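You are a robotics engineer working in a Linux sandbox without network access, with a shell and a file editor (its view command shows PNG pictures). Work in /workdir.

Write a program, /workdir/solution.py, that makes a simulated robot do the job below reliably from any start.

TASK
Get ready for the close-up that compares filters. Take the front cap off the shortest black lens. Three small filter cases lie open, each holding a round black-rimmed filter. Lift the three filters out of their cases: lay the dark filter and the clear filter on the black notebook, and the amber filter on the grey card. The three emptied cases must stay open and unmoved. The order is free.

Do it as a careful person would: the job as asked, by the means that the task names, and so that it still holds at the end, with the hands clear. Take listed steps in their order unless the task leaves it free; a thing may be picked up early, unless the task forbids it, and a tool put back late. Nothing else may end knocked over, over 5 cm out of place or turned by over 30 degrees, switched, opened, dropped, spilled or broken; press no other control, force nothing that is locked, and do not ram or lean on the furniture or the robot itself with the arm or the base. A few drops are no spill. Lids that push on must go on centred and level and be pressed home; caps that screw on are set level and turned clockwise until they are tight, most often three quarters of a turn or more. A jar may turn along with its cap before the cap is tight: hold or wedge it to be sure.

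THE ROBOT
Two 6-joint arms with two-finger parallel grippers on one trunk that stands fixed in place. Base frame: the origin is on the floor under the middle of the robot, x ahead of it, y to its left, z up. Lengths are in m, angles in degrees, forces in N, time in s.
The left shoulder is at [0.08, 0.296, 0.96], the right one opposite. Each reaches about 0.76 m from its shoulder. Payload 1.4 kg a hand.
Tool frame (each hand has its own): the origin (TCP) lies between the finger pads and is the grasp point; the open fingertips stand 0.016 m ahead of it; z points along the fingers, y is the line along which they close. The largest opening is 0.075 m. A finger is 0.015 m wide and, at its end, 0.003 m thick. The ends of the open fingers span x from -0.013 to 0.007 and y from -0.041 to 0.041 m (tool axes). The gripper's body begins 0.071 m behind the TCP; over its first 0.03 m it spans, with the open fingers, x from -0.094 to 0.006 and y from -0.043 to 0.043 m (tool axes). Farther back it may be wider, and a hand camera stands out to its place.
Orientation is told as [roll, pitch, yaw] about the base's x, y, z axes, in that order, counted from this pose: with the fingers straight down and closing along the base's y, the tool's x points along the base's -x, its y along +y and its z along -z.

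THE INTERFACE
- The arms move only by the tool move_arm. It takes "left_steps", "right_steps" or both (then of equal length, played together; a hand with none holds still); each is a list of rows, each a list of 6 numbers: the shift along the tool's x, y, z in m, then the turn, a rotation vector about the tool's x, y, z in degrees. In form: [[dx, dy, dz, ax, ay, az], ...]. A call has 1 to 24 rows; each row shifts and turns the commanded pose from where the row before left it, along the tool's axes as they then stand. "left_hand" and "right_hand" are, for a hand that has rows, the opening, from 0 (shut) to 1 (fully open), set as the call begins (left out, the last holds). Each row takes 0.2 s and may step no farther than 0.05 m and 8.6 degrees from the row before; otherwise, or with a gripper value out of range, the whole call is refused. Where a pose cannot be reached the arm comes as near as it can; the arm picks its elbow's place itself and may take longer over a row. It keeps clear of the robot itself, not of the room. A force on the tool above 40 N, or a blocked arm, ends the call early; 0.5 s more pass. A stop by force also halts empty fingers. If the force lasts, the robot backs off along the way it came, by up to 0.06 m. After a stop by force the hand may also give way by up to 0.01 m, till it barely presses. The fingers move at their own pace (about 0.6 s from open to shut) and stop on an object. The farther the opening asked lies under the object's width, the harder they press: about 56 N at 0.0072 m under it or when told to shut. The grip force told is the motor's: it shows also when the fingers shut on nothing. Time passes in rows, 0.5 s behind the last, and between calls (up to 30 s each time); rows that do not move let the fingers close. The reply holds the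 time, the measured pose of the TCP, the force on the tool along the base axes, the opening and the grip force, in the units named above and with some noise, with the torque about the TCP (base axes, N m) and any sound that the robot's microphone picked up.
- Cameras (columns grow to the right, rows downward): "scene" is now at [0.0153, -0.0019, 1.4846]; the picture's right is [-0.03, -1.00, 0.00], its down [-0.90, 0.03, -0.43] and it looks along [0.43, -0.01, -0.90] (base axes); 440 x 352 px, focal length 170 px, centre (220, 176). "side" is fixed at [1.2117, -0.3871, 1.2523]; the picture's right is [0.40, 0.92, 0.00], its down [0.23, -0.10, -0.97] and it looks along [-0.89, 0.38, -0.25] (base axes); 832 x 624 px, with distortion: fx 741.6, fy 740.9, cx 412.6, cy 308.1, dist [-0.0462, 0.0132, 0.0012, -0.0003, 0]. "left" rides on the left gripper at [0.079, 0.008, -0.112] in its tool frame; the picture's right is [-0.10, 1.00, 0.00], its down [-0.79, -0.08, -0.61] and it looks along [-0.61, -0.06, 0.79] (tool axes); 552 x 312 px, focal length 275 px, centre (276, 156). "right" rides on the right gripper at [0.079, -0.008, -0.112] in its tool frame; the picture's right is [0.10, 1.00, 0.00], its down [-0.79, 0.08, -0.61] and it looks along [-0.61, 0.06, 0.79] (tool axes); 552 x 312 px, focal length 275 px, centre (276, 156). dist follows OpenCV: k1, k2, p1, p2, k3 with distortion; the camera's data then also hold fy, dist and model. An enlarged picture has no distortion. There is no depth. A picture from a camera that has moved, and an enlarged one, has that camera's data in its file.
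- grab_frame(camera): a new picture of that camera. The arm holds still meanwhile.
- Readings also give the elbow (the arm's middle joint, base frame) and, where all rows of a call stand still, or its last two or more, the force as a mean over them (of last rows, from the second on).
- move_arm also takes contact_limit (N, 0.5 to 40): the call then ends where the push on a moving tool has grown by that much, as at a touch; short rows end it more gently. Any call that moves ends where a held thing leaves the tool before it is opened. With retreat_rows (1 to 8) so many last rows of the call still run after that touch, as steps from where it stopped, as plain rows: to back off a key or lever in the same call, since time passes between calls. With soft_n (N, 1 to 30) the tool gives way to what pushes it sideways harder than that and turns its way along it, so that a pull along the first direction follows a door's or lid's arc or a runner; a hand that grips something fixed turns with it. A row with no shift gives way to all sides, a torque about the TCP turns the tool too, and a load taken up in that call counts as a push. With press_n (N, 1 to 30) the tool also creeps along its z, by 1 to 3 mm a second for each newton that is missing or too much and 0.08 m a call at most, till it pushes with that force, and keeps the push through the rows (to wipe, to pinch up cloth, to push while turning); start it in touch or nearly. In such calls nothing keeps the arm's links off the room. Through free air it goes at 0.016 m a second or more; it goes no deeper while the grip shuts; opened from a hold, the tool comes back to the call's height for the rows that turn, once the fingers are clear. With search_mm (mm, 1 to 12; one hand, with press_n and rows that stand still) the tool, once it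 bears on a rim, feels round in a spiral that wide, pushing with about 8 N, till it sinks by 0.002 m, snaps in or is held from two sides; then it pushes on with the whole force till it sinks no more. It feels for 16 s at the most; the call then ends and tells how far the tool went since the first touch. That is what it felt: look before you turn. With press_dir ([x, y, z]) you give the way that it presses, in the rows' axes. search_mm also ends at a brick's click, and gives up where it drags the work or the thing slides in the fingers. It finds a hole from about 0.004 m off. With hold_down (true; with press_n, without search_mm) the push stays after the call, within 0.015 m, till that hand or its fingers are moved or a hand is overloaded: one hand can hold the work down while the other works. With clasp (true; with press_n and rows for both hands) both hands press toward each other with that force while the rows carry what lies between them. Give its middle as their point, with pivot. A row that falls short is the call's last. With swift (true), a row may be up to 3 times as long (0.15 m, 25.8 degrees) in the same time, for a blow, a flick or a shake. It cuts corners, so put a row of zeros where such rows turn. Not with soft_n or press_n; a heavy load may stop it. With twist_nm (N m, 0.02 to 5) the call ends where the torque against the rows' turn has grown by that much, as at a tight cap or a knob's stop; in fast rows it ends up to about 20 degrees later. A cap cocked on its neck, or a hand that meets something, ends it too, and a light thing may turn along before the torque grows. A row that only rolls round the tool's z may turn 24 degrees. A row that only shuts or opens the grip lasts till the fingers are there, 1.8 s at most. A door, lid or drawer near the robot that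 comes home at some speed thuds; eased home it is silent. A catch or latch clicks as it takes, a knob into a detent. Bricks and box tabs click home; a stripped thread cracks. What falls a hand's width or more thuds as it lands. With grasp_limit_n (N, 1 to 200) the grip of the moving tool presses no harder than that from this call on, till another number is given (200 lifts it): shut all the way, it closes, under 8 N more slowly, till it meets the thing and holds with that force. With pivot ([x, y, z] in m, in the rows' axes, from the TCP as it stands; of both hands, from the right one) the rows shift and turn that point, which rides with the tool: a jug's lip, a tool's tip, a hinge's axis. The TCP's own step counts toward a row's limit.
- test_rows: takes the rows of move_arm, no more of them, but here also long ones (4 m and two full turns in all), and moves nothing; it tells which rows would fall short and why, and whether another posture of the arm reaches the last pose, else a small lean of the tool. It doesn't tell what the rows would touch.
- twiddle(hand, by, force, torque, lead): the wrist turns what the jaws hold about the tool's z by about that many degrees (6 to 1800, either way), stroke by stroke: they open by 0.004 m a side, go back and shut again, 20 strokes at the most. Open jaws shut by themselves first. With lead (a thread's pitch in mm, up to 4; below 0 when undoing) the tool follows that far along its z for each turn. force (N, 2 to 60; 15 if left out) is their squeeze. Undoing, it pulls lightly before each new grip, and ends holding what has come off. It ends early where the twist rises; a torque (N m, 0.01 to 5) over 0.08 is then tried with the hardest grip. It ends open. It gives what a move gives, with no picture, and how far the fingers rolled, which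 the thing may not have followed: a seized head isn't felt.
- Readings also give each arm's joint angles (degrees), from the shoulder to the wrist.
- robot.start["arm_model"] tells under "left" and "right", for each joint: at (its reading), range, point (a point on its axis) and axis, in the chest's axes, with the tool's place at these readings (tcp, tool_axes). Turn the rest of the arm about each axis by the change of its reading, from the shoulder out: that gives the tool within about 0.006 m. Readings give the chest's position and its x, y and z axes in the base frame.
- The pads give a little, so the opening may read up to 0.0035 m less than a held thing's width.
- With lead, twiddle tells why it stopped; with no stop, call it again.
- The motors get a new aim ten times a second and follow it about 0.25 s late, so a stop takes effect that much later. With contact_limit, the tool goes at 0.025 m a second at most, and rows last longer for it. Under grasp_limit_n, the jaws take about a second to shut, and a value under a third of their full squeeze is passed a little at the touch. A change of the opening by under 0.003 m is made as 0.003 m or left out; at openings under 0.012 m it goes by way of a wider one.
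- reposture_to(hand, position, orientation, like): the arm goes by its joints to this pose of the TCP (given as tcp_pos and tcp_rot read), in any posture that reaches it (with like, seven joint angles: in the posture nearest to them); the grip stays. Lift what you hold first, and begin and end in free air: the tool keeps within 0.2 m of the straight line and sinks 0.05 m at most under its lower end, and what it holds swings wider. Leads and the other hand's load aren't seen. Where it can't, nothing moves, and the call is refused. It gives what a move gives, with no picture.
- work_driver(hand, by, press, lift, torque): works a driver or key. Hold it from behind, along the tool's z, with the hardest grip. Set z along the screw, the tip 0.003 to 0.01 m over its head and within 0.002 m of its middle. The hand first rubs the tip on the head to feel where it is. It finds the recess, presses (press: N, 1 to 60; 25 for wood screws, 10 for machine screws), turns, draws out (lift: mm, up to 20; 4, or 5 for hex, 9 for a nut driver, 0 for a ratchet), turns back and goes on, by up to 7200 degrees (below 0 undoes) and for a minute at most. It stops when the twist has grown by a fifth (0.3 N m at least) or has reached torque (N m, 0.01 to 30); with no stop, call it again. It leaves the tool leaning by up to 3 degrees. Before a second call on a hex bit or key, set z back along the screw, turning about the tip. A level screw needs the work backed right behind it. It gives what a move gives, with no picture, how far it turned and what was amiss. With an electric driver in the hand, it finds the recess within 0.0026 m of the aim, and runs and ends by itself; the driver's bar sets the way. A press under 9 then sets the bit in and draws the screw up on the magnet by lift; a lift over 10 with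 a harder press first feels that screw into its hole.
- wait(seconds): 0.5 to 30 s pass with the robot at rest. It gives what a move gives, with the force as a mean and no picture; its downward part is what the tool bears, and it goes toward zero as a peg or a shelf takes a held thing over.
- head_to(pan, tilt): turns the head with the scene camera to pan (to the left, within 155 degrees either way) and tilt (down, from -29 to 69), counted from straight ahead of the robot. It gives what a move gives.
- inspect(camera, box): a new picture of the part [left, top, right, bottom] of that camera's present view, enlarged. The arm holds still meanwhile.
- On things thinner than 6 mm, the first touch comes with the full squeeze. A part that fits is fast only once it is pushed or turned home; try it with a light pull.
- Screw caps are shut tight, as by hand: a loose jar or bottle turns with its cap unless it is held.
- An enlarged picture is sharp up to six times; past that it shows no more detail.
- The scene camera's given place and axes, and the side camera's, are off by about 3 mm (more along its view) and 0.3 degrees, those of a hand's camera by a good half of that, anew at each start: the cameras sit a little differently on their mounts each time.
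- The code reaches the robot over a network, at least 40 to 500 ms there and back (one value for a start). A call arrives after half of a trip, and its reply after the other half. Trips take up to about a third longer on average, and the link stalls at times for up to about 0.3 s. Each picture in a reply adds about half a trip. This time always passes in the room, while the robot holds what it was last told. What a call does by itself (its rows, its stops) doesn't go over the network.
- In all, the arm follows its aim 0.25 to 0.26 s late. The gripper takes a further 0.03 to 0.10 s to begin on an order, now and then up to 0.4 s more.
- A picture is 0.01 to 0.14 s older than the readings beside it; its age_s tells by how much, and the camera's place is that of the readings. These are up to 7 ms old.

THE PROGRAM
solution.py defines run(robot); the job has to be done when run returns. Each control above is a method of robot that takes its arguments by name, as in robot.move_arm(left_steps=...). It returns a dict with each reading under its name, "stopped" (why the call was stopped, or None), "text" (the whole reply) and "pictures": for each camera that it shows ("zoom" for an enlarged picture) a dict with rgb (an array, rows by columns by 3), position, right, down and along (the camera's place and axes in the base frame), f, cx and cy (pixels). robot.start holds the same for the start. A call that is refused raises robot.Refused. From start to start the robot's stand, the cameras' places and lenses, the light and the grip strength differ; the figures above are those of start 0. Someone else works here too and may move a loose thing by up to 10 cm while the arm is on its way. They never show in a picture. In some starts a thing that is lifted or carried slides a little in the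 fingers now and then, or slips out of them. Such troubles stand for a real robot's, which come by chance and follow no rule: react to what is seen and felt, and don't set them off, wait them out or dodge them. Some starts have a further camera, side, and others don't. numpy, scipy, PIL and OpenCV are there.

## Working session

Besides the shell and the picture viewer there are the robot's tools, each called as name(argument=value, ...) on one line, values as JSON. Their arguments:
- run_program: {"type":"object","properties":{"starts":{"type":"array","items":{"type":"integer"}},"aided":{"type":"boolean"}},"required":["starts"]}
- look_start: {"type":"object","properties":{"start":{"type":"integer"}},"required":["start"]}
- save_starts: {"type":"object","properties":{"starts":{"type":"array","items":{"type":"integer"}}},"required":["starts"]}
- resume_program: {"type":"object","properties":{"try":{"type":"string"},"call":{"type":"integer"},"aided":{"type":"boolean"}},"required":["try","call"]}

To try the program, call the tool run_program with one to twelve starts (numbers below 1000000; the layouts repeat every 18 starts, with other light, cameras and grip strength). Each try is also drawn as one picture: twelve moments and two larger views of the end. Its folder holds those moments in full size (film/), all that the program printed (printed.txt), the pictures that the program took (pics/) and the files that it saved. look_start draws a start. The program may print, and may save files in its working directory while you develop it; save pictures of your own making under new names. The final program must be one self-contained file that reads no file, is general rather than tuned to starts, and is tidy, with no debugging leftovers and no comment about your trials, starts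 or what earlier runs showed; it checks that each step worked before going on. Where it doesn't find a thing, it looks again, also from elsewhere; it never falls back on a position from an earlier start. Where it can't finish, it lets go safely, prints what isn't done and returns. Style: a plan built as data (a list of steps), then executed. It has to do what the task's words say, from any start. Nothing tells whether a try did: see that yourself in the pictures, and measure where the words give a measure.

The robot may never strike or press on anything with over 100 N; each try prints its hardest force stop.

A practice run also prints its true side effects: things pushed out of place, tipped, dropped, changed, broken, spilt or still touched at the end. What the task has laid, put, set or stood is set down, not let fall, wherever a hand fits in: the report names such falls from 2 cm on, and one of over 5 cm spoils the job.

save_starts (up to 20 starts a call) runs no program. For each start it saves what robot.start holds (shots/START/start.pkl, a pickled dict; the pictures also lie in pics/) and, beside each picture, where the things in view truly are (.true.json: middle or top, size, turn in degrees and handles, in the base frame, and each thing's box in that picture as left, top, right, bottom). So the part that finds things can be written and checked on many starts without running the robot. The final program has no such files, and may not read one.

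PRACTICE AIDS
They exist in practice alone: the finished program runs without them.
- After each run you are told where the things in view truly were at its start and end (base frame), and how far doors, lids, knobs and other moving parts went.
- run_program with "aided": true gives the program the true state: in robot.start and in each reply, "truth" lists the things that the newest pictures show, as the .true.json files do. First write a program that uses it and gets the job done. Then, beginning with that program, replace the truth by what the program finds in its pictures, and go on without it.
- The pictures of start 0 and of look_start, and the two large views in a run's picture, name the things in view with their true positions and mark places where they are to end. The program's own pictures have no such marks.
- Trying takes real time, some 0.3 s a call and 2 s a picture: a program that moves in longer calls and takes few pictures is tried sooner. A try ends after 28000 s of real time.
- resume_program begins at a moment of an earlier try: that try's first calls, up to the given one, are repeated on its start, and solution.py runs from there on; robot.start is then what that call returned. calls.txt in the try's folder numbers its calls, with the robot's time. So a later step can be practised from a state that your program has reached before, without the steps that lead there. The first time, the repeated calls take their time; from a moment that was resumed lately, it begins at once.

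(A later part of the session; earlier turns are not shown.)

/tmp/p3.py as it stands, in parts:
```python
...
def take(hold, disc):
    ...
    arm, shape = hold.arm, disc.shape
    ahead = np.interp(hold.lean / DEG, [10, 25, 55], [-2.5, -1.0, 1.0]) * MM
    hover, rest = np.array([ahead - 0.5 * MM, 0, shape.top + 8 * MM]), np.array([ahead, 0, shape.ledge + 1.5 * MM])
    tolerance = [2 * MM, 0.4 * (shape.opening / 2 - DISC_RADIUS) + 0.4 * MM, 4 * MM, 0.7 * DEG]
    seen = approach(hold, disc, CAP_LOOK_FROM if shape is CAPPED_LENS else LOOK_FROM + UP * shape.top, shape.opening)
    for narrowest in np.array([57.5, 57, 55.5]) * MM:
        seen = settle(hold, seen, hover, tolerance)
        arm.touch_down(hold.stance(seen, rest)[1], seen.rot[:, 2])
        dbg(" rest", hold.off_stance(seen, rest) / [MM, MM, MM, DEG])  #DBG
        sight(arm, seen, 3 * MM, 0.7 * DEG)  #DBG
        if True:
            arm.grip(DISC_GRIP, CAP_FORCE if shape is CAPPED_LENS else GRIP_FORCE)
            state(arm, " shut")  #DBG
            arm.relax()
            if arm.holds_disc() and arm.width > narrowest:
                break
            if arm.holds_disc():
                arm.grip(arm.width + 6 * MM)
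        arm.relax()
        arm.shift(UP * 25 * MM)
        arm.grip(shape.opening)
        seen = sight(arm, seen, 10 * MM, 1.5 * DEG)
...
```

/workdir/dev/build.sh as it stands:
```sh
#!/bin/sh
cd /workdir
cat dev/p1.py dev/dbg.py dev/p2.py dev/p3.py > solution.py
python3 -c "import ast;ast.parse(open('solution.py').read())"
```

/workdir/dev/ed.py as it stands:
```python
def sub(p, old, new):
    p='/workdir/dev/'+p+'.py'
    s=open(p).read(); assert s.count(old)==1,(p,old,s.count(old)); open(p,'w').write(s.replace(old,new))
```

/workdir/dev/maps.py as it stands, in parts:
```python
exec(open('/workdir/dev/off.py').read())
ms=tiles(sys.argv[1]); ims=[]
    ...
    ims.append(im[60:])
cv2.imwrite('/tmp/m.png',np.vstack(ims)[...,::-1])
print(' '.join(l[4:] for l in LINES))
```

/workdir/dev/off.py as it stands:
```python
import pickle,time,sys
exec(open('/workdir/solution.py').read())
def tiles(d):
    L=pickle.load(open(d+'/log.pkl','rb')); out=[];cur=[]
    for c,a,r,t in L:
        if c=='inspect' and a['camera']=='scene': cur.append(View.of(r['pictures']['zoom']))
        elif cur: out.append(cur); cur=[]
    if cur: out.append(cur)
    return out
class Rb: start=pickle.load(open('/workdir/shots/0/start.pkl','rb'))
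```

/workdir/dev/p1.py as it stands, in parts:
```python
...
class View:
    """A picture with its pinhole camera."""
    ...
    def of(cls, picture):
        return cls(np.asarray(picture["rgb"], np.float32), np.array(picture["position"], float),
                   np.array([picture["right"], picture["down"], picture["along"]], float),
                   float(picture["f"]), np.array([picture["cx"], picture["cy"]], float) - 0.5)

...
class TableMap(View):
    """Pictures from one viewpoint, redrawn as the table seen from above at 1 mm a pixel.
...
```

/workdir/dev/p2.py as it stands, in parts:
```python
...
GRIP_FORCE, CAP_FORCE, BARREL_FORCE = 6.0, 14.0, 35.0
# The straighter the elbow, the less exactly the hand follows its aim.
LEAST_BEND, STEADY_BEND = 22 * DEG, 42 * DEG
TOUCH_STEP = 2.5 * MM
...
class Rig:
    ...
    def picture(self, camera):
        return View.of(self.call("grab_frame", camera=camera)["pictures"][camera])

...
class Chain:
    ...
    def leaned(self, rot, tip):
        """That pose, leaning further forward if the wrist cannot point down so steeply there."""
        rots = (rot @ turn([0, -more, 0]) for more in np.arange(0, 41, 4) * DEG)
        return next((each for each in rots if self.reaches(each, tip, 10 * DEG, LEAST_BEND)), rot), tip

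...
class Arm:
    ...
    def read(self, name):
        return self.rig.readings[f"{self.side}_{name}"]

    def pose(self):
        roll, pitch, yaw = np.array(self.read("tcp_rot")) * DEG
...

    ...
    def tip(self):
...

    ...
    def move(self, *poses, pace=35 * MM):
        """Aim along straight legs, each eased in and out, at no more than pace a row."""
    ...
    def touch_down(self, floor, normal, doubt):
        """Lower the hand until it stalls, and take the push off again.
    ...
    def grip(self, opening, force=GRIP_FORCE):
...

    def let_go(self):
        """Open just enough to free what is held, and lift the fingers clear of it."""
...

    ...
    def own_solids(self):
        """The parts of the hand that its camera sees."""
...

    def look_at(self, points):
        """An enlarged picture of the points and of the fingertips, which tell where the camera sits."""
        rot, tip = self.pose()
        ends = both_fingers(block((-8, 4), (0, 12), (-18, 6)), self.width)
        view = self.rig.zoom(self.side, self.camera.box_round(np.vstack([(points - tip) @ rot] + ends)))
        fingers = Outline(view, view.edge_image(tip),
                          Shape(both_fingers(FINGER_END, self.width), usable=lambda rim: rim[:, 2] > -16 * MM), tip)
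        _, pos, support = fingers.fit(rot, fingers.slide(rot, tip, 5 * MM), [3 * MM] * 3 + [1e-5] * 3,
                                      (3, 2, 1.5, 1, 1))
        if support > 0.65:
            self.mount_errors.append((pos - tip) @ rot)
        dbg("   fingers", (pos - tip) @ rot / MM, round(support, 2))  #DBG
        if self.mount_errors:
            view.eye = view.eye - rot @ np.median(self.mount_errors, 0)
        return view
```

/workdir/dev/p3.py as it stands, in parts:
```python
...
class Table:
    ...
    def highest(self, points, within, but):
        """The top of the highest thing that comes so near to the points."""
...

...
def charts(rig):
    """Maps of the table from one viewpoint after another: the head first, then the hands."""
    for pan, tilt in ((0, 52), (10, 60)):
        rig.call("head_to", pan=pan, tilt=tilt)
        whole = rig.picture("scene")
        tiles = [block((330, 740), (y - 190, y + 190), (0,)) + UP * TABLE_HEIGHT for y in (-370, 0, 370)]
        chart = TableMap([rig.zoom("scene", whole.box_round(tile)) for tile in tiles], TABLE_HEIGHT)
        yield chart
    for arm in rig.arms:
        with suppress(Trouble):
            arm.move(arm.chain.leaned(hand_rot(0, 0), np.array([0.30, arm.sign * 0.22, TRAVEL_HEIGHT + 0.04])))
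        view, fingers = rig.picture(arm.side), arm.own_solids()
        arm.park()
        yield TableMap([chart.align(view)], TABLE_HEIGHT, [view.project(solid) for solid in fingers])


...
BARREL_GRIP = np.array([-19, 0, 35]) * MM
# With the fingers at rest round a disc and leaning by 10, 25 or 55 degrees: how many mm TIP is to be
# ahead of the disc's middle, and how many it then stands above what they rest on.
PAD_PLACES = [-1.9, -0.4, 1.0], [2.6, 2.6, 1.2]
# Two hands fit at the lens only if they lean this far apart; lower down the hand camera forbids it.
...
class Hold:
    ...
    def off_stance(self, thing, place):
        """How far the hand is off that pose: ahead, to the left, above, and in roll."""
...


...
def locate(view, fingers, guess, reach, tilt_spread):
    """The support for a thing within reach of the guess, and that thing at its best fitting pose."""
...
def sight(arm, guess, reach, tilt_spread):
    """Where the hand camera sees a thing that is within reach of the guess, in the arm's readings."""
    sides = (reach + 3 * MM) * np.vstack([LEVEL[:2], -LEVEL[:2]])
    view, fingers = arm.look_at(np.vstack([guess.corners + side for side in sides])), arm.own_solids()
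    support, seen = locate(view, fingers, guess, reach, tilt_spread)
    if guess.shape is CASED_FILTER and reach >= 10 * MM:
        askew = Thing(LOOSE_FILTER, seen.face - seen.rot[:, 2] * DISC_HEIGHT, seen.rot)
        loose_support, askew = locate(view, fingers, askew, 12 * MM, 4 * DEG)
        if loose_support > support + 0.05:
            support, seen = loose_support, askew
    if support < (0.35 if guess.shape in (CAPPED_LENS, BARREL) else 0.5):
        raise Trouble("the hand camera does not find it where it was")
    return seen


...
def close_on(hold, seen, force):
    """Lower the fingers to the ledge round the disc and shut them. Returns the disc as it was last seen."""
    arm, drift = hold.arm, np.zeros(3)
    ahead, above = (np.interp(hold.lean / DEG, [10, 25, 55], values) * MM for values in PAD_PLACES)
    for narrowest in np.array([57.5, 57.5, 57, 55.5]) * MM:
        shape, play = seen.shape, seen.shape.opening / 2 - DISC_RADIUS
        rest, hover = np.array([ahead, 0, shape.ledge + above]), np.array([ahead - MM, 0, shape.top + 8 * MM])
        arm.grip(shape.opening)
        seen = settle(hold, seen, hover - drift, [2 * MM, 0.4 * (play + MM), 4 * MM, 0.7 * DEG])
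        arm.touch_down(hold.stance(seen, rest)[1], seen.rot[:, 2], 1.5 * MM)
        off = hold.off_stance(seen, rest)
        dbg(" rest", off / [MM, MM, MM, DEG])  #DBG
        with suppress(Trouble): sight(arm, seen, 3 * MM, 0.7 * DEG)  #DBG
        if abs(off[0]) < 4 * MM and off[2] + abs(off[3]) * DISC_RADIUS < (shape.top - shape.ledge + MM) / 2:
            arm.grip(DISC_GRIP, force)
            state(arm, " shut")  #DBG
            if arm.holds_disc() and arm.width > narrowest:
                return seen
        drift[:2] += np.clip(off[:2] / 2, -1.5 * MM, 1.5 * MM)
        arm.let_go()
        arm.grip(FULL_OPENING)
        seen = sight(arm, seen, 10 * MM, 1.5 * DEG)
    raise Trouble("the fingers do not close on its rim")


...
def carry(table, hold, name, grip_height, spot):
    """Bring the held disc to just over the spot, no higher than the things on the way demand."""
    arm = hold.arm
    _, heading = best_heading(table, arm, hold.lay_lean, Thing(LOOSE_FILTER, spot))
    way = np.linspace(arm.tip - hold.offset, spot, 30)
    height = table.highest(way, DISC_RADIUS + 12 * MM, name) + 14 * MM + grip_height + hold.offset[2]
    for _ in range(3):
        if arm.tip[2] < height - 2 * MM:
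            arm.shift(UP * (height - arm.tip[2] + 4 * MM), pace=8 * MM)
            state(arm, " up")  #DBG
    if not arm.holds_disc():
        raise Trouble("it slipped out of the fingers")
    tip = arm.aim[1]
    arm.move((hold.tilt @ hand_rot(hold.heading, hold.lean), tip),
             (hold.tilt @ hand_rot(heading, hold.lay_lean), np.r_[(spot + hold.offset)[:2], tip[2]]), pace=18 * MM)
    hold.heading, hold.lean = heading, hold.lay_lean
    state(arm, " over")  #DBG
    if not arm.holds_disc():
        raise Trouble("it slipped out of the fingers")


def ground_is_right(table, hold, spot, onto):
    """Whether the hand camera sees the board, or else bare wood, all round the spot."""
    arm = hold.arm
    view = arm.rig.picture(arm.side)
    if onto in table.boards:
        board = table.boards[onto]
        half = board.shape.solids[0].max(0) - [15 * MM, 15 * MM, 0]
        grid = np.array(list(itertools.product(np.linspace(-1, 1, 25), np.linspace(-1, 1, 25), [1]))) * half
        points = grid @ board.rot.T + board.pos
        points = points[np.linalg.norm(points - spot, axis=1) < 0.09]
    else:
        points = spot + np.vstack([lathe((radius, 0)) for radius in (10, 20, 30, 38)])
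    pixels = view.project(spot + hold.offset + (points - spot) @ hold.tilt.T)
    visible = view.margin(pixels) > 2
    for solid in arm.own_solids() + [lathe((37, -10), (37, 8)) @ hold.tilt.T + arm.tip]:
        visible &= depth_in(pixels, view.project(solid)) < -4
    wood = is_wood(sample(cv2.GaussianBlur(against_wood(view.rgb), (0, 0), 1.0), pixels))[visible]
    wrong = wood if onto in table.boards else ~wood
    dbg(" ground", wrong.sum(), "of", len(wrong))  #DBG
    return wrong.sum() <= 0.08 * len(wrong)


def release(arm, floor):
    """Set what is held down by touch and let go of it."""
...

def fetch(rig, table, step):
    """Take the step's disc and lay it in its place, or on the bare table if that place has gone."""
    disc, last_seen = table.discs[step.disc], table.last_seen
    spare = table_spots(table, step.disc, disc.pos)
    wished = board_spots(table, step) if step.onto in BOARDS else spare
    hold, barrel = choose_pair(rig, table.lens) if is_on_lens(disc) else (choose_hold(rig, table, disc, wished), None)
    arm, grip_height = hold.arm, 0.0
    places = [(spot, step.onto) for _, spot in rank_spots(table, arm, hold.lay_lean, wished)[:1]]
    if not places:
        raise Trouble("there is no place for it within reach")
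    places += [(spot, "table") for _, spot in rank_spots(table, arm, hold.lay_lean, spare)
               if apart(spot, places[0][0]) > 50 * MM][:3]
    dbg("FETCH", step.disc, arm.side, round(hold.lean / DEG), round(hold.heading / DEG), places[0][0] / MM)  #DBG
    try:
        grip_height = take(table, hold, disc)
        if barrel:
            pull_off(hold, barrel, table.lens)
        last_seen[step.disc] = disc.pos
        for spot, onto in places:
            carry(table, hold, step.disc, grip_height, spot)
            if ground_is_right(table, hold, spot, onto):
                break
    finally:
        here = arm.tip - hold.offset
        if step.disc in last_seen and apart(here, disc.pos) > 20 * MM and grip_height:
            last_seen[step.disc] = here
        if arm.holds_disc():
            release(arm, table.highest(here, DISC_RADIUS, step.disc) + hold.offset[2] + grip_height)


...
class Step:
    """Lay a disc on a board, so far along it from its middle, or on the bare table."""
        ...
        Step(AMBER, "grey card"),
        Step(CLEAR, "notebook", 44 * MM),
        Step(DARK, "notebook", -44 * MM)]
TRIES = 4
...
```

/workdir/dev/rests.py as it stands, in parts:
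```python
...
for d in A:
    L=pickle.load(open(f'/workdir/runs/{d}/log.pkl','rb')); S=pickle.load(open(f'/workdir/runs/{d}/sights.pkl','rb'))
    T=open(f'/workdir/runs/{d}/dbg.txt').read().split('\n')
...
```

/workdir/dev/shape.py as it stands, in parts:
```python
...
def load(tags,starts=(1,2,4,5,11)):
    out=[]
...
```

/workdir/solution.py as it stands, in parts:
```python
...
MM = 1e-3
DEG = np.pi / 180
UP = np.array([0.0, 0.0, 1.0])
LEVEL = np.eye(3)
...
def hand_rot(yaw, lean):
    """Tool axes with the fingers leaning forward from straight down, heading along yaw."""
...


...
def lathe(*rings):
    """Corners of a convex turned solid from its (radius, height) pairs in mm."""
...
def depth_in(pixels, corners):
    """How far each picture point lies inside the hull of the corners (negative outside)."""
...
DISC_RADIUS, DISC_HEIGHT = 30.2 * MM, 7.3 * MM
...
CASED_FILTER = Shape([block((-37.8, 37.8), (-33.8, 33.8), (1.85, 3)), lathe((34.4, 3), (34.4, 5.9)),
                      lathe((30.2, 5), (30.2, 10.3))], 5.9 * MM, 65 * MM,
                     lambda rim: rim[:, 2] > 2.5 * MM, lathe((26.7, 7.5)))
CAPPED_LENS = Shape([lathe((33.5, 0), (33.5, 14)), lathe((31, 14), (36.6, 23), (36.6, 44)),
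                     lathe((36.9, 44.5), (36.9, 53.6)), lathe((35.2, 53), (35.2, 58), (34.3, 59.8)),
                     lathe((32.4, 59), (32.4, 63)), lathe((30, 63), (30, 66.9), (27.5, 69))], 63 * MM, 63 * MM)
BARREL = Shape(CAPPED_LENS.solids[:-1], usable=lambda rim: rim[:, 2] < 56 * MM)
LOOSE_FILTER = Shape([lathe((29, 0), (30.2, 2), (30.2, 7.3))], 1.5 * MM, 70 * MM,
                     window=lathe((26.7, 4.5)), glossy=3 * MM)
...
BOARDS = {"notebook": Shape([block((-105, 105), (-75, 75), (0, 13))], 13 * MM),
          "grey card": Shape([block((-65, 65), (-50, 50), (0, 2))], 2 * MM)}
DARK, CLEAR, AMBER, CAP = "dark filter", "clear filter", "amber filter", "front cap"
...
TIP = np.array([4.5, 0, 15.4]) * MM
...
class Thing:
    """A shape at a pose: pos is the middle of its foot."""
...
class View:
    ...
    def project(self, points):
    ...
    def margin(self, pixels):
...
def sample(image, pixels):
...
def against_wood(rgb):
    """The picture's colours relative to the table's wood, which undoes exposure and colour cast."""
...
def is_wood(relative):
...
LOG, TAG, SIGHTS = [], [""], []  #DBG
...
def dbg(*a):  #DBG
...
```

```bash
cd /workdir/dev; python - <<'E'
from ed import sub
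sub('p1','5.9 * MM, 65 * MM,','5.9 * MM, 64 * MM,')
sub('p2','LEAST_BEND, STEADY_BEND = 22 * DEG, 42 * DEG','LEAST_BEND, STEADY_BEND = 30 * DEG, 42 * DEG')
sub('p2','''        if self.mount_errors:
            view.eye = view.eye - rot @ np.median(self.mount_errors, 0)
        return view''','''        return self.corrected(view)

    def corrected(self, view):
        """The view with the camera where the fingertips have shown it to sit."""
        if self.mount_errors:
            view.eye = view.eye - self.pose()[0] @ np.median(self.mount_errors, 0)
        return view''')
sub('p3','''# With the fingers at rest round a disc and leaning by 10, 25 or 55 degrees: how many mm TIP is to be
# ahead of the disc's middle, and how many it then stands above what they rest on.
PAD_PLACES = [-1.9, -0.4, 1.0], [2.6, 2.6, 1.2]''','''# With the fingers at rest round a disc and leaning by 10, 25 or 55 degrees: how many mm TIP is to be
# ahead of the disc's middle, and how many it then stands above what they rest on.
PAD_PLACES = [-1.0, -0.3, 0.0], [2.6, 2.6, 1.6]''')
sub('p3','''        askew = Thing(LOOSE_FILTER, seen.face - seen.rot[:, 2] * DISC_HEIGHT, seen.rot)
        loose_support, askew = locate(view, fingers, askew, 12 * MM, 4 * DEG)
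        if loose_support > support + 0.05:
            support, seen = loose_support, askew
    if support < (0.35 if guess.shape in (CAPPED_LENS, BARREL) else 0.5):''','''        askew = Thing(LOOSE_FILTER, guess.pos + guess.rot[:, 2] * guess.shape.ledge, guess.rot)
        askew_support, askew = locate(view, fingers, askew, max(reach, 18 * MM), 10 * DEG)
        if askew_support > support + 0.05:
            support, seen = askew_support, askew
    if support < (0.35 if guess.shape in (CAPPED_LENS, BARREL) else 0.56):''')
sub('p3','''np.array([ahead - MM, 0, shape.top + 8 * MM])
        arm.grip(shape.opening)''','''np.array([ahead, 0, shape.top + 8 * MM])
        arm.grip(shape.opening, BARREL_FORCE)''')
sub('p3','''        off = hold.off_stance(seen, rest)
        dbg(" rest", off / [MM, MM, MM, DEG])  #DBG
        with suppress(Trouble): sight(arm, seen, 3 * MM, 0.7 * DEG)  #DBG
''','''        dbg(" rest", hold.off_stance(seen, rest) / [MM, MM, MM, DEG])  #DBG
        with suppress(Trouble):
            seen = sight(arm, seen, 3 * MM, 0.7 * DEG)
        off = hold.off_stance(seen, rest)
        dbg(" seen", off / [MM, MM, MM, DEG])  #DBG
''')
sub('p3','''    tip = arm.aim[1]
    arm.move((hold.tilt @ hand_rot(hold.heading, hold.lean), tip),
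             (hold.tilt @ hand_rot(heading, hold.lay_lean), np.r_[(spot + hold.offset)[:2], tip[2]]), pace=18 * MM)
''','''    tip = arm.aim[1]
    over = arm.chain.leaned(hold.tilt @ hand_rot(heading, hold.lay_lean), np.r_[(spot + hold.offset)[:2], tip[2]])
    arm.move((hold.tilt @ hand_rot(hold.heading, hold.lean), tip), over, pace=18 * MM)
''')
s=open('p3.py').read()
a=s.index('def ground_is_right'); b=s.index('def fetch')
s=s[:a]+'''def set_down(table, hold, name, grip_height):
    """Lower the held disc until something bears it."""
    arm = hold.arm
    floor = table.highest(arm.tip - hold.offset, DISC_RADIUS, name) + hold.offset[2] + grip_height
    arm.touch_down(np.r_[arm.tip[:2], floor], UP, 35 * MM)


def ground_is_right(hold, grip_height, onto):
    """Whether the hand camera sees a board, or else bare wood, all round the disc that it has set down."""
    arm = hold.arm
    view = arm.corrected(arm.rig.picture(arm.side))
    around, disc = (points @ hold.tilt.T + arm.tip - UP * grip_height
                    for points in (lathe((35, 0), (38, 0), (41, 0)), lathe((33, 0), (33, 8))))
    pixels = view.project(around)
    visible = view.margin(pixels) > 2
    for solid in arm.own_solids() + [disc]:
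        visible &= depth_in(pixels, view.project(solid)) < -1
    wood = is_wood(sample(cv2.GaussianBlur(against_wood(view.rgb), (0, 0), 1.0), pixels))[visible]
    wrong = wood if onto in BOARDS else ~wood
    dbg(" ground", wrong.sum(), "of", len(wrong))  #DBG
    SIGHTS.append((len(LOG), view.eye, around[visible], None, True, around[0], LEVEL, 0))  #DBG
    return wrong.sum() <= (0.25 if onto in BOARDS else 0.5) * len(wrong)


def lay(table, hold, name, grip_height, places):
    """Lay the held disc at the first of the places that turns out to be what the map showed."""
    for spot, onto in places:
        carry(table, hold, name, grip_height, spot)
        set_down(table, hold, name, grip_height)
        if ground_is_right(hold, grip_height, onto):
            break
    hold.arm.let_go()


'''+s[b:]
open('p3.py','w').write(s)
sub('p3','''        for spot, onto in places:
            carry(table, hold, step.disc, grip_height, spot)
            if ground_is_right(table, hold, spot, onto):
                break
    finally:
''','''        lay(table, hold, step.disc, grip_height, places)
    finally:
''')
sub('p3','''            release(arm, table.highest(here, DISC_RADIUS, step.disc) + hold.offset[2] + grip_height)
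''','''            with suppress(Trouble):
                set_down(table, hold, step.disc, grip_height)
            arm.let_go()
''')
sub('p3','''Step(CLEAR, "notebook", 44 * MM),
        Step(DARK, "notebook", -44 * MM)]''','''Step(CLEAR, "notebook", 32 * MM),
        Step(DARK, "notebook", -50 * MM)]''')
E
./build.sh; grep -n "def holds_disc" -A3 p2.py; python -c "import ast;ast.parse(open('/workdir/solution.py').read())"
```

```text
128:    def holds_disc(self):
129-        return -5 * MM < self.width - 2 * DISC_RADIUS < 1.2 * MM and self.read("finger_force") > 1.5
130-
131-    def play(self, rows, **options):
```

run_program(starts=[8,9,10,12])

```text
start 8: the program ran to its end; ended at 379 s after 252 calls; force stops 0; side effects: none; picture: runs/030_start8/film.png
truly, at the start (base frame, m): standard prime lens middle [0.53, -0.12, 0.936], turned -90.0 degrees; 58mm neutral density filter middle [0.561, 0.36, 0.907], turned 115.0 degrees; notebook middle [0.54, 0.1, 0.906], turned -90.0 degrees; 58mm UV filter middle [0.56, 0.26, 0.907], turned 55.0 degrees; 58mm warming filter middle [0.56, -0.22, 0.907], turned 115.0 degrees; plastic grey card middle [0.54, -0.34, 0.901], turned -90.0 degrees; 58mm UV filter case middle [0.56, 0.26, 0.904], turned 90.0 degrees; 58mm neutral density filter case middle [0.56, 0.36, 0.904], turned 90.0 degrees; 58mm warming filter case middle [0.56, -0.22, 0.904], turned 90.0 degrees; standard prime rear cap middle [0.53, -0.12, 0.907], turned -90.0 degrees; standard lens focus ring middle [0.53, -0.12, 0.949], turned to 0.0 degrees (shut 0.0, open 110.0); standard prime front cap middle [0.53, -0.12, 0.965], turned -90.0 degrees; 58mm UV filter case lid middle [0.639, 0.26, 0.905], turned to 175.0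 degrees (shut 0.0, open 175.0); 58mm neutral density filter case lid middle [0.639, 0.36, 0.905], turned to 175.0 degrees (shut 0.0, open 175.0); 58mm warming filter case lid middle [0.639, -0.22, 0.905], turned to 175.0 degrees (shut 0.0, open 175.0)
truly, at the end (base frame, m): standard prime lens middle [0.531, -0.12, 0.936], turned -90.0 degrees; 58mm neutral density filter middle [0.493, 0.103, 0.916], turned 47.0 degrees; notebook middle [0.54, 0.1, 0.906], turned -90.0 degrees; 58mm UV filter middle [0.572, 0.099, 0.916], turned 94.0 degrees; 58mm warming filter middle [0.544, -0.335, 0.905], turned 67.0 degrees; plastic grey card middle [0.541, -0.34, 0.901], turned -90.0 degrees; 58mm neutral density filter case middle [0.559, 0.361, 0.904], turned 90.0 degrees; 58mm UV filter case middle [0.56, 0.261, 0.904], turned 89.0 degrees; 58mm neutral density filter case lid middle [0.638, 0.361, 0.905], turned to 175.0 degrees (shut 0.0, open 175.0); 58mm warming filter case middle [0.559, -0.22, 0.904], turned 90.0 degrees
truly, parts that move: standard lens focus ring turns from 0 (shut) to 110 (open) degrees: 0 at the start, 0 to 0.1 on the way, 0.1 at the end; 58mm UV filter case lid turns from 0 (shut) to 175 (open) degrees: 175 at the start, 175 to 175 on the way, 175 at the end; 58mm neutral density filter case lid turns from 0 (shut) to 175 (open) degrees: 175 at the start, 175 to 175 on the way, 175 at the end; 58mm warming filter case lid turns from 0 (shut) to 175 (open) degrees: 175 at the start, 175 to 175 on the way, 175 at the end; 77mm polarizing filter case lid turns from 0 (shut) to 175 (open) degrees: -0 at the start, -0 to -0 on the way, -0 at the end; 77mm polarizer ring turns from 0 (shut) to 360 (open) degrees: -0 at the start, -0 to -0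 on the way, -0 at the end; standard prime focus switch slides from 0 (shut) to 4 (open) mm: 0 at the start, 0 to 0 on the way, 0 at the end; 58mm polarizing filter case lid turns from 0 (shut) to 175 (open) degrees: -0 at the start, -0 to -0 on the way, -0 at the end
clear filter: the left arm stopped: stopped in row 12 (left hand): the held thing left the tool; the commanded pose is now the measured one
clear filter: the left arm stopped: stopped in row 8 (left hand): the held thing left the tool; the commanded pose is now the measured one

start 9: the program ran to its end; ended at 279 s after 204 calls; force stops 0; side effects: none; picture: runs/030_start9/film.png
truly, at the start (base frame, m): standard prime lens middle [0.48, -0.12, 0.936], turned -90.0 degrees; 58mm neutral density filter middle [0.511, 0.36, 0.907], turned 115.0 degrees; notebook middle [0.49, 0.1, 0.906], turned -90.0 degrees; 58mm UV filter middle [0.51, 0.26, 0.907], turned 55.0 degrees; 58mm warming filter middle [0.51, -0.22, 0.907], turned 115.0 degrees; plastic grey card middle [0.49, -0.34, 0.901], turned -90.0 degrees; 58mm UV filter case middle [0.51, 0.26, 0.904], turned 90.0 degrees; 58mm warming filter case middle [0.51, -0.22, 0.904], turned 90.0 degrees; standard prime rear cap middle [0.48, -0.12, 0.907], turned -90.0 degrees; standard lens focus ring middle [0.48, -0.12, 0.949], turned to 0.0 degrees (shut 0.0, open 110.0); standard prime front cap middle [0.48, -0.12, 0.965], turned -90.0 degrees; 58mm neutral density filter case middle [0.51, 0.36, 0.904], turned 90.0 degrees; 58mm UV filter case lid middle [0.589, 0.26, 0.905], turned to 175.0 degrees (shut 0.0, open 175.0); 58mm warming filter case lid middle [0.589, -0.22, 0.905], turned to 175.0 degrees (shut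 0.0, open 175.0); 58mm neutral density filter case lid middle [0.589, 0.36, 0.905], turned to 175.0 degrees (shut 0.0, open 175.0)
truly, at the end (base frame, m): standard prime lens middle [0.481, -0.12, 0.936], turned -90.0 degrees; 58mm neutral density filter middle [0.444, 0.101, 0.916], turned 41.0 degrees; notebook middle [0.49, 0.1, 0.906], turned -90.0 degrees; 58mm UV filter middle [0.52, 0.1, 0.916], turned 76.0 degrees; 58mm warming filter middle [0.493, -0.341, 0.905], turned 154.0 degrees; plastic grey card middle [0.49, -0.34, 0.901], turned -90.0 degrees; 58mm neutral density filter case middle [0.509, 0.361, 0.904], turned 90.0 degrees; 58mm UV filter case middle [0.508, 0.259, 0.904], turned 90.0 degrees; 58mm neutral density filter case lid middle [0.588, 0.361, 0.905], turned to 175.0 degrees (shut 0.0, open 175.0); 58mm warming filter case middle [0.51, -0.22, 0.904], turned 90.0 degrees; 58mm UV filter case lid middle [0.586, 0.259, 0.905], turned to 175.0 degrees (shut 0.0, open 175.0)
truly, parts that move: standard lens focus ring turns from 0 (shut) to 110 (open) degrees: 0 at the start, 0 to 0.1 on the way, 0.1 at the end; 58mm UV filter case lid turns from 0 (shut) to 175 (open) degrees: 175 at the start, 175 to 175 on the way, 175 at the end; 58mm warming filter case lid turns from 0 (shut) to 175 (open) degrees: 175 at the start, 175 to 175 on the way, 175 at the end; 58mm neutral density filter case lid turns from 0 (shut) to 175 (open) degrees: 175 at the start, 175 to 175 on the way, 175 at the end; 77mm polarizing filter case lid turns from 0 (shut) to 175 (open) degrees: -0 at the start, -0 to -0 on the way, -0 at the end; 77mm polarizer ring turns from 0 (shut) to 360 (open) degrees: -0 at the start, -0 to -0 on the way, -0 at the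 end; standard prime focus switch slides from 0 (shut) to 4 (open) mm: 0 at the start, 0 to 0 on the way, 0 at the end; wide lens focus ring turns from 0 (shut) to 110 (open) degrees: 0 at the start, 0 to 0 on the way, 0 at the end

start 10: the program ran to its end; ended at 320 s after 203 calls; force stops 0; side effects: none; picture: runs/030_start10/film.png
truly, at the start (base frame, m): standard prime lens middle [0.48, -0.17, 0.936], turned -90.0 degrees; 58mm neutral density filter middle [0.511, 0.31, 0.907], turned 115.0 degrees; notebook middle [0.49, 0.05, 0.906], turned -90.0 degrees; 58mm UV filter middle [0.51, 0.21, 0.907], turned 55.0 degrees; 58mm warming filter middle [0.51, -0.27, 0.907], turned 115.0 degrees; plastic grey card middle [0.49, -0.39, 0.901], turned -90.0 degrees; standard prime rear cap middle [0.48, -0.17, 0.907], turned -90.0 degrees; standard lens focus ring middle [0.48, -0.17, 0.949], turned to 0.0 degrees (shut 0.0, open 110.0); standard prime front cap middle [0.48, -0.17, 0.965], turned -90.0 degrees; 58mm warming filter case middle [0.51, -0.27, 0.904], turned 90.0 degrees; 58mm UV filter case middle [0.51, 0.21, 0.904], turned 90.0 degrees; 58mm neutral density filter case middle [0.51, 0.31, 0.904], turned 90.0 degrees; 58mm warming filter case lid middle [0.589, -0.27, 0.905], turned to 175.0 degrees (shut 0.0, open 175.0); 58mm UV filter case lid middle [0.589, 0.21, 0.905], turned to 175.0 degrees (shut 0.0, open 175.0); 58mm neutral density filter case lid middle [0.589, 0.31, 0.905], turned to 175.0 degrees (shut 0.0, open 175.0)
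truly, at the end (base frame, m): standard prime lens middle [0.481, -0.17, 0.936], turned -90.0 degrees; 58mm neutral density filter middle [0.451, 0.051, 0.916], turned 35.0 degrees; notebook middle [0.49, 0.05, 0.906], turned -90.0 degrees; 58mm UV filter middle [0.52, 0.049, 0.916], turned 73.0 degrees; 58mm warming filter middle [0.488, -0.387, 0.905], turned 149.0 degrees; plastic grey card middle [0.49, -0.39, 0.901], turned -90.0 degrees; standard prime front cap middle [0.417, -0.22, 0.904], turned -161.0 degrees; 58mm neutral density filter case middle [0.51, 0.31, 0.904], turned 90.0 degrees; 58mm warming filter case middle [0.511, -0.269, 0.904], turned 90.0 degrees; standard lens focus ring middle [0.481, -0.17, 0.949], turned to 0.2 degrees (shut 0.0, open 110.0); 58mm neutral density filter case lid middle [0.589, 0.31, 0.905], turned to 175.0 degrees (shut 0.0, open 175.0); 58mm UV filter case middle [0.51, 0.21, 0.904], turned 90.0 degrees; 58mm warming filter case lid middle [0.59, -0.27, 0.905], turned to 175.0 degrees (shut 0.0, open 175.0); standard prime rear cap middle [0.481, -0.17, 0.907], turned -90.0 degrees
truly, parts that move: standard lens focus ring turns from 0 (shut) to 110 (open) degrees: 0 at the start, 0 to 0.4 on the way, 0.2 at the end; 58mm warming filter case lid turns from 0 (shut) to 175 (open) degrees: 175 at the start, 175 to 175 on the way, 175 at the end; 58mm UV filter case lid turns from 0 (shut) to 175 (open) degrees: 175 at the start, 175 to 175 on the way, 175 at the end; 58mm neutral density filter case lid turns from 0 (shut) to 175 (open) degrees: 175 at the start, 175 to 175 on the way, 175 at the end; 77mm polarizing filter case lid turns from 0 (shut) to 175 (open) degrees: -0 at the start, -0 to -0 on the way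, -0 at the end; 77mm polarizer ring turns from 0 (shut) to 360 (open) degrees: -0 at the start, -0 to -0 on the way, -0 at the end; standard prime focus switch slides from 0 (shut) to 4 (open) mm: 0 at the start, 0 to 0 on the way, 0 at the end; wide lens focus ring turns from 0 (shut) to 110 (open) degrees: 0 at the start, 0 to 0 on the way, 0 at the end

start 12: the program ran to its end; ended at 276 s after 191 calls; force stops 0; side effects: none; picture: runs/030_start12/film.png
truly, at the start (base frame, m): standard prime lens middle [0.48, -0.12, 0.936], turned -90.0 degrees; 58mm neutral density filter middle [0.511, 0.36, 0.907], turned 115.0 degrees; notebook middle [0.49, 0.1, 0.906], turned -90.0 degrees; 58mm UV filter middle [0.51, 0.26, 0.907], turned 55.0 degrees; 58mm warming filter middle [0.51, -0.22, 0.907], turned 115.0 degrees; plastic grey card middle [0.49, -0.34, 0.901], turned -90.0 degrees; 58mm warming filter case middle [0.51, -0.22, 0.904], turned 90.0 degrees; 58mm UV filter case middle [0.51, 0.26, 0.904], turned 90.0 degrees; 58mm neutral density filter case middle [0.51, 0.36, 0.904], turned 90.0 degrees; standard prime rear cap middle [0.48, -0.12, 0.907], turned -90.0 degrees; standard lens focus ring middle [0.48, -0.12, 0.949], turned to 0.0 degrees (shut 0.0, open 110.0); standard prime front cap middle [0.48, -0.12, 0.965], turned -90.0 degrees; 58mm warming filter case lid middle [0.589, -0.22, 0.905], turned to 175.0 degrees (shut 0.0, open 175.0); 58mm UV filter case lid middle [0.589, 0.26, 0.905], turned to 175.0 degrees (shut 0.0, open 175.0); 58mm neutral density filter case lid middle [0.589, 0.36, 0.905], turned to 175.0 degrees (shut 0.0, open 175.0)
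truly, at the end (base frame, m): standard prime lens middle [0.48, -0.12, 0.936], turned -89.0 degrees; 58mm neutral density filter middle [0.449, 0.11, 0.916], turned 41.0 degrees; notebook middle [0.49, 0.1, 0.906], turned -90.0 degrees; 58mm UV filter middle [0.522, 0.104, 0.916], turned 76.0 degrees; 58mm warming filter middle [0.494, -0.335, 0.905], turned 154.0 degrees; plastic grey card middle [0.49, -0.344, 0.901], turned -90.0 degrees; 58mm neutral density filter case middle [0.511, 0.36, 0.904], turned 90.0 degrees; 58mm UV filter case middle [0.51, 0.26, 0.904], turned 90.0 degrees; 58mm neutral density filter case lid middle [0.59, 0.36, 0.905], turned to 175.0 degrees (shut 0.0, open 175.0); 58mm warming filter case middle [0.51, -0.22, 0.904], turned 90.0 degrees; 58mm UV filter case lid middle [0.589, 0.26, 0.905], turned to 175.0 degrees (shut 0.0, open 175.0); standard lens focus ring middle [0.48, -0.12, 0.949], turned to -0.0 degrees (shut 0.0, open 110.0); 58mm warming filter case lid middle [0.589, -0.22, 0.905], turned to 175.0 degrees (shut 0.0, open 175.0)
truly, parts that move: standard lens focus ring turns from 0 (shut) to 110 (open) degrees: 0 at the start, 0 to 0.1 on the way, -0 at the end; 58mm warming filter case lid turns from 0 (shut) to 175 (open) degrees: 175 at the start, 175 to 175 on the way, 175 at the end; 58mm UV filter case lid turns from 0 (shut) to 175 (open) degrees: 175 at the start, 175 to 175 on the way, 175 at the end; 58mm neutral density filter case lid turns from 0 (shut) to 175 (open) degrees: 175 at the start, 175 to 175 on the way, 175 at the end; 77mm polarizing filter case lid turns from 0 (shut) to 175 (open) degrees: -0 at the start, -0 to -0 on the way, -0 at the end; 77mm polarizer ring turns from 0 (shut)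 to 360 (open) degrees: -0 at the start, -0 to -0 on the way, -0 at the end; standard prime focus switch slides from 0 (shut) to 4 (open) mm: 0 at the start, 0 to 0 on the way, 0 at the end; 58mm polarizing filter case lid turns from 0 (shut) to 175 (open) degrees: -0 at the start, -0 to -0 on the way, -0 at the end
```

```bash
cd /workdir; cat > dev/sum.py <<'E'
# short summary of runs: grips, lay-downs, troubles
import sys,re,glob
for p in sys.argv[1:]:
  for d in sorted(glob.glob(f'/workdir/runs/{p}*')):
    s=d.split('/')[-1]+':'; n=0
    for l in open(d+'/dbg.txt'):
        k=l.split(']')[0][1:]; t=l.split('] ',1)[1].strip()
        if t.startswith('FETCH'): w=t.split(); s+=f'\n  {k} {w[1]} {w[3][0]}{w[4]}/{w[5]}'; n=0
        elif t.startswith('hover'): n+=1
        elif t.startswith('seen'): s+=f" h{n} {re.sub(r'  +',' ',t[5:]).replace('[ ','[')}"; n=0
        elif t.startswith('down'): op=t.split()[3]
        elif t.startswith('shut'): s+=f" {float(op)*1e3:.1f}>{float(t.split()[2])*1e3:.1f}"
        elif t.startswith('ground'): s+=' g'+t[7:].replace(' of ','/')
        elif t.startswith('TROUBLE'): s+=' !'+('SLIP' if 'left the tool' in t or 'slipped' in t else t[8:60])
        elif t.startswith('SHORT') and 'None' in t: s+=' short'+t.split()[1]
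        elif t.startswith('align'): s+=' ALIGN'
        elif t.startswith('SURVEY') and not t.endswith('[]'): s+=' MISS'+t[t.rindex('['):]
    print(s)
E
python dev/sum.py 030
```

```text
030_start10:
  9 front r55/84 h2 [1.5 -1.5 0.3 -0.6] 63.1>59.3 g0/82
  79 amber r16/-46 h5 [0.9 2.0 -0.3 0.4] 63.5>59.3 g0/80
  124 clear l24/-46 h3 [-1.1 -0.1 0.1 -0.0] 64.0>59.1 g0/81
  163 dark l16/47 h3 [-2.1 -0.4 1.3 0.6] 64.0>58.0 g0/82
030_start12:
  9 front r55/87 h2 [0.5 -1.7 0.7 -0.9] 63.2>59.5 g29/83
  78 amber r20/-45 h2 [0.8 -0.1 0.6 -0.6] 63.9>59.2 g0/81
  118 clear l20/-45 h2 [1.3 0.3 -0.3 0.3] 63.9>59.2 g0/81
  153 dark l16/47 h1 [-1.0 -1.9 0.6 0.5] 64.3>58.8 g0/82
030_start8:
  9 front r55/84 h2 [1.1 -0.3 0.5 -0.7] 63.0>59.2 g6/83
  81 amber r28/44 h2 [-0.1 0.7 -0.2 0.4] 63.8>59.0 g0/82
  119 clear l24/-44 h3 [0.2 1.1 -0.0 0.1] 64.0>59.2 !SLIP
  146 clear l32/-52 h2 [1.0 -1.2 -3.2 -0.2] 70.0>59.2 !SLIP MISS['clear filter']
  176 clear l32/-52 h3 [-1.3 2.4 -2.8 -0.3] 70.0>59.0 g0/81
  212 dark l24/43 h2 [-0.4 1.8 0.3 0.1] 64.0>59.0 g0/82
030_start9:
  9 front r55/87 h4 [1.2 -1.3 0.6 -0.7] 62.9>59.4 g24/83
  85 amber r20/-45 h3 [-0.9 0.4 0.2 -0.3] 64.1>59.4 g0/81
  125 clear l20/-46 h2 [0.1 -0.8 -0.8 0.0] 63.8>59.2 g0/80
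  160 dark l16/47 h1 [-2.8 1.5 -0.1 0.4] 63.8>58.9 g0/80
```

View /workdir/runs/030_start8/film.png

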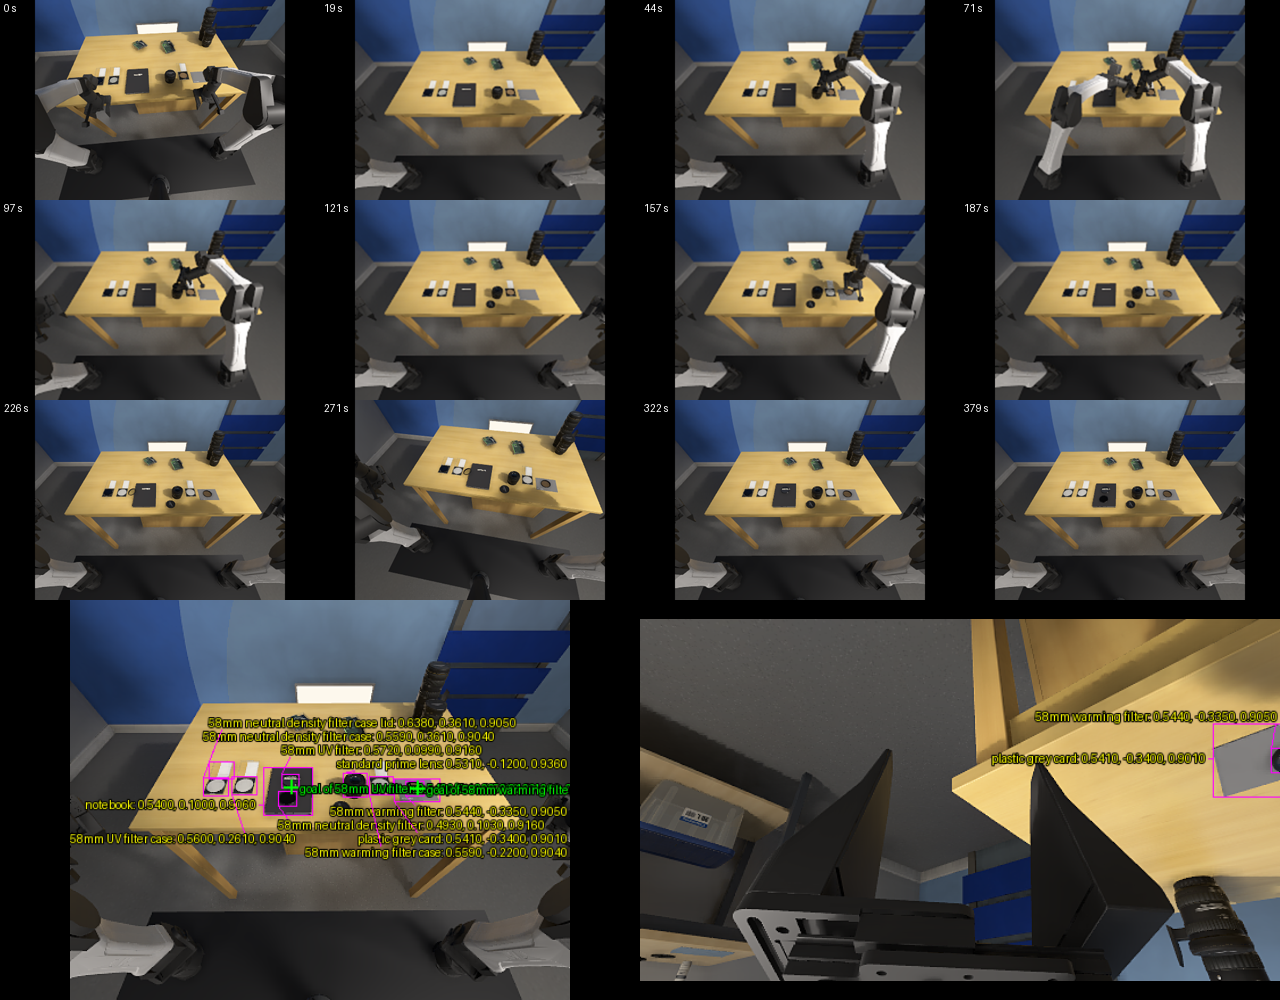

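```bash
cd /workdir; grep -h "ground" runs/030_start12/dbg.txt runs/030_start9/dbg.txt | head -8; cat > dev/gr.py <<'E'
# whole hand pictures of ground checks with their sample points: RUN:k ...
exec(open('/workdir/dev/off.py').read())
ims=[]
for a in sys.argv[1:]:
    d,k=a.split(':'); k=int(k); L=pickle.load(open('/workdir/runs/'+d+'/log.pkl','rb')); S=pickle.load(open('/workdir/runs/'+d+'/sights.pkl','rb'))
    s=[s for s in S if s[0]>=k and s[3] is None][0]; v=View.of(list(L[s[0]-1][2]['pictures'].values())[0]); v.eye=s[1]
    im=cv2.resize(v.rgb.astype(np.uint8)[...,::-1],None,fx=2,fy=2)
    w=is_wood(sample(cv2.GaussianBlur(against_wood(v.rgb),(0,0),1.0),v.project(s[2])))
    for p,x in zip(v.project(s[2]),w): cv2.circle(im,tuple(int(round(2*c)) for c in p),2,(0,255,0) if x else (0,0,255),-1)
    im=np.ascontiguousarray(im[60:372,276:828]); cv2.putText(im,a,(3,14),0,.5,(255,0,0),1); ims.append(im)
if len(ims)%2: ims.append(ims[0]*0)
cv2.imwrite('/tmp/m.png',np.vstack([np.hstack(ims[i:i+2]) for i in range(0,len(ims),2)]))
E
python dev/gr.py 030_start12:1 030_start9:1 030_start9:90 030_start9:130; cat dev/maps.py; grep -E "rim|SURVEY" runs/030_start8/dbg.txt | awk -F'[][]' '$2>=146 && $2<=176' | cut -c1-260
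```

```text
[68]  ground 29 of 83
[108]  ground 0 of 81
[143]  ground 0 of 81
[181]  ground 0 of 82
[75]  ground 24 of 83
[115]  ground 0 of 81
[150]  ground 0 of 80
[194]  ground 0 of 80
exec(open('/workdir/dev/off.py').read())
ms=tiles(sys.argv[1]); ims=[]
for k in sys.argv[2:]:
    M=TableMap(ms[int(k)],0.9); T=Table(Memory()); T.add(M)
    im=np.ascontiguousarray((255*np.clip(M.rgb*[200,165,95]/255,0,1)**0.6).astype(np.uint8)); im[~M.known]//=2
    for t in T.things(): cv2.polylines(im,[cv2.convexHull(M.project(t.corners).astype(np.int32))],True,(255,0,0),1)
    for n,d in T.discs.items(): cv2.putText(im,n[:5],tuple(int(v) for v in M.project(d.pos)+[-20,-35]),0,.5,(0,120,255),1)
    ims.append(im[60:])
cv2.imwrite('/tmp/m.png',np.vstack(ims)[...,::-1])
print(' '.join(l[4:] for l in LINES))
[146]   rim 1.29 [ 552.0 -334.0]
[146]   rim 1.21 [462.0 -70.0]
[146]   rim 0.82 [574.0 376.0]
[146]   rim 0.59 [ 600.0 -132.0]
[146]   rim 0.41 [ 532.0 -116.0]
[146]   rim 0.32 [554.0 360.0]
[146]   rim 0.29 [568.0 198.0]
[146] SURVEY {'dark ': array([560.6, 367.0]), 'clear': (array([557.3, 194.1, 908.7]), array([-18.3,   0.0])), 'amber': (array([ 547.1, -330.9,  902.0]), array([0.0, 0.0])), 'front': (array([459.4, -69.6, 900.0]), array([0.0, 0.0]))} {'notebook': (array([542.4,
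[171]   rim 1.27 [ 552.0 -334.0]
[171]   rim 1.23 [462.0 -70.0]
[171]   rim 0.86 [570.0 366.0]
[171]   rim 0.58 [ 600.0 -132.0]
[171]   rim 0.4 [ 532.0 -116.0]
[171] SURVEY {'dark ': array([560.6, 367.0]), 'amber': (array([ 547.1, -330.9,  902.0]), array([0.0, 0.0])), 'front': (array([459.4, -69.6, 900.0]), array([0.0, 0.0]))} {'notebook': (array([542.4, 102.9, 900.0]), 0), 'grey card': (array([ 544.1, -336.4,  900.0
[176]   rim 1.26 [ 552.0 -334.0]
[176]   rim 1.21 [462.0 -70.0]
[176]   rim 0.78 [572.0 368.0]
[176]   rim 0.6 [ 604.0 -130.0]
[176]   rim 0.47 [ 534.0 -116.0]
[176]   rim 0.32 [572.0 196.0]
[176] SURVEY {'dark ': array([560.6, 367.0]), 'clear': (array([560.6, 192.2, 908.8]), array([-18.3,   0.0])), 'amber': (array([ 547.1, -330.9,  902.0]), array([0.0, 0.0])), 'front': (array([459.4, -69.6, 900.0]), array([0.0, 0.0]))} {'notebook': (array([542.4,
```

View /tmp/m.png

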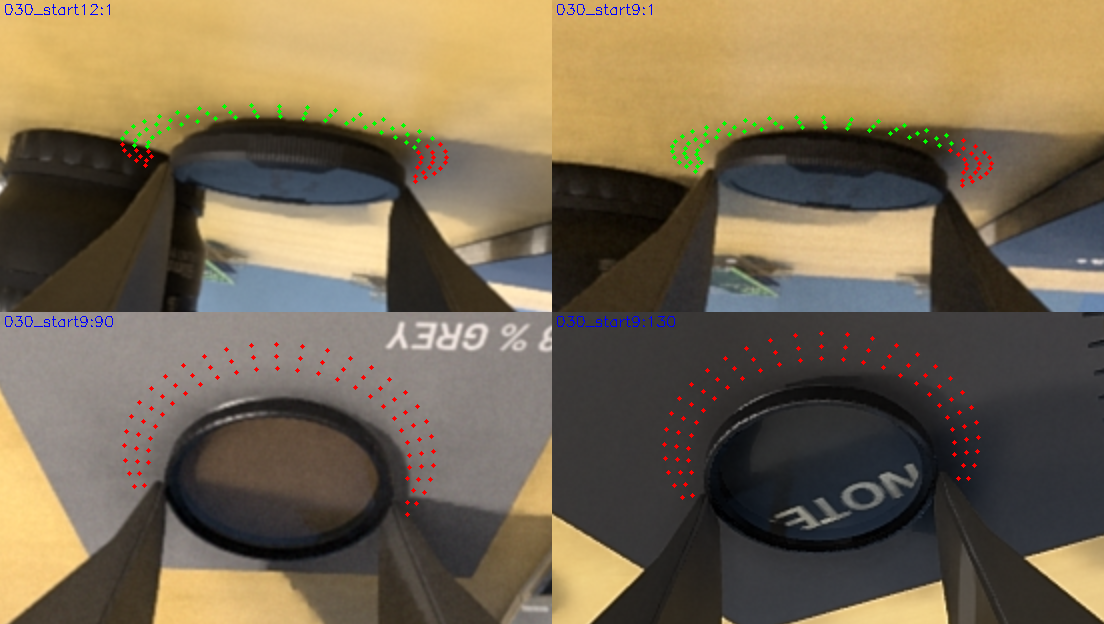

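```bash
cd /workdir; sed -i 's/Table(Memory())/Table({})/' dev/maps.py; cat > /tmp/mm.py <<'E'
exec(open('/workdir/dev/off.py').read())
ms=tiles('/workdir/runs/030_start8'); ims=[]; print(len(ms))
for k in (3,4,5,6):
    M=TableMap(ms[k],0.9)
    im=np.ascontiguousarray((255*np.clip(M.rgb*[200,165,95]/255,0,1)**0.6).astype(np.uint8))
    ims.append(cv2.resize(im[90:360,190:650],None,fx=1.3,fy=1.3))
cv2.imwrite('/tmp/m.png',np.vstack([np.hstack(ims[:2]),np.hstack(ims[2:])])[...,::-1])
E
python /tmp/mm.py
```

```text
8
```

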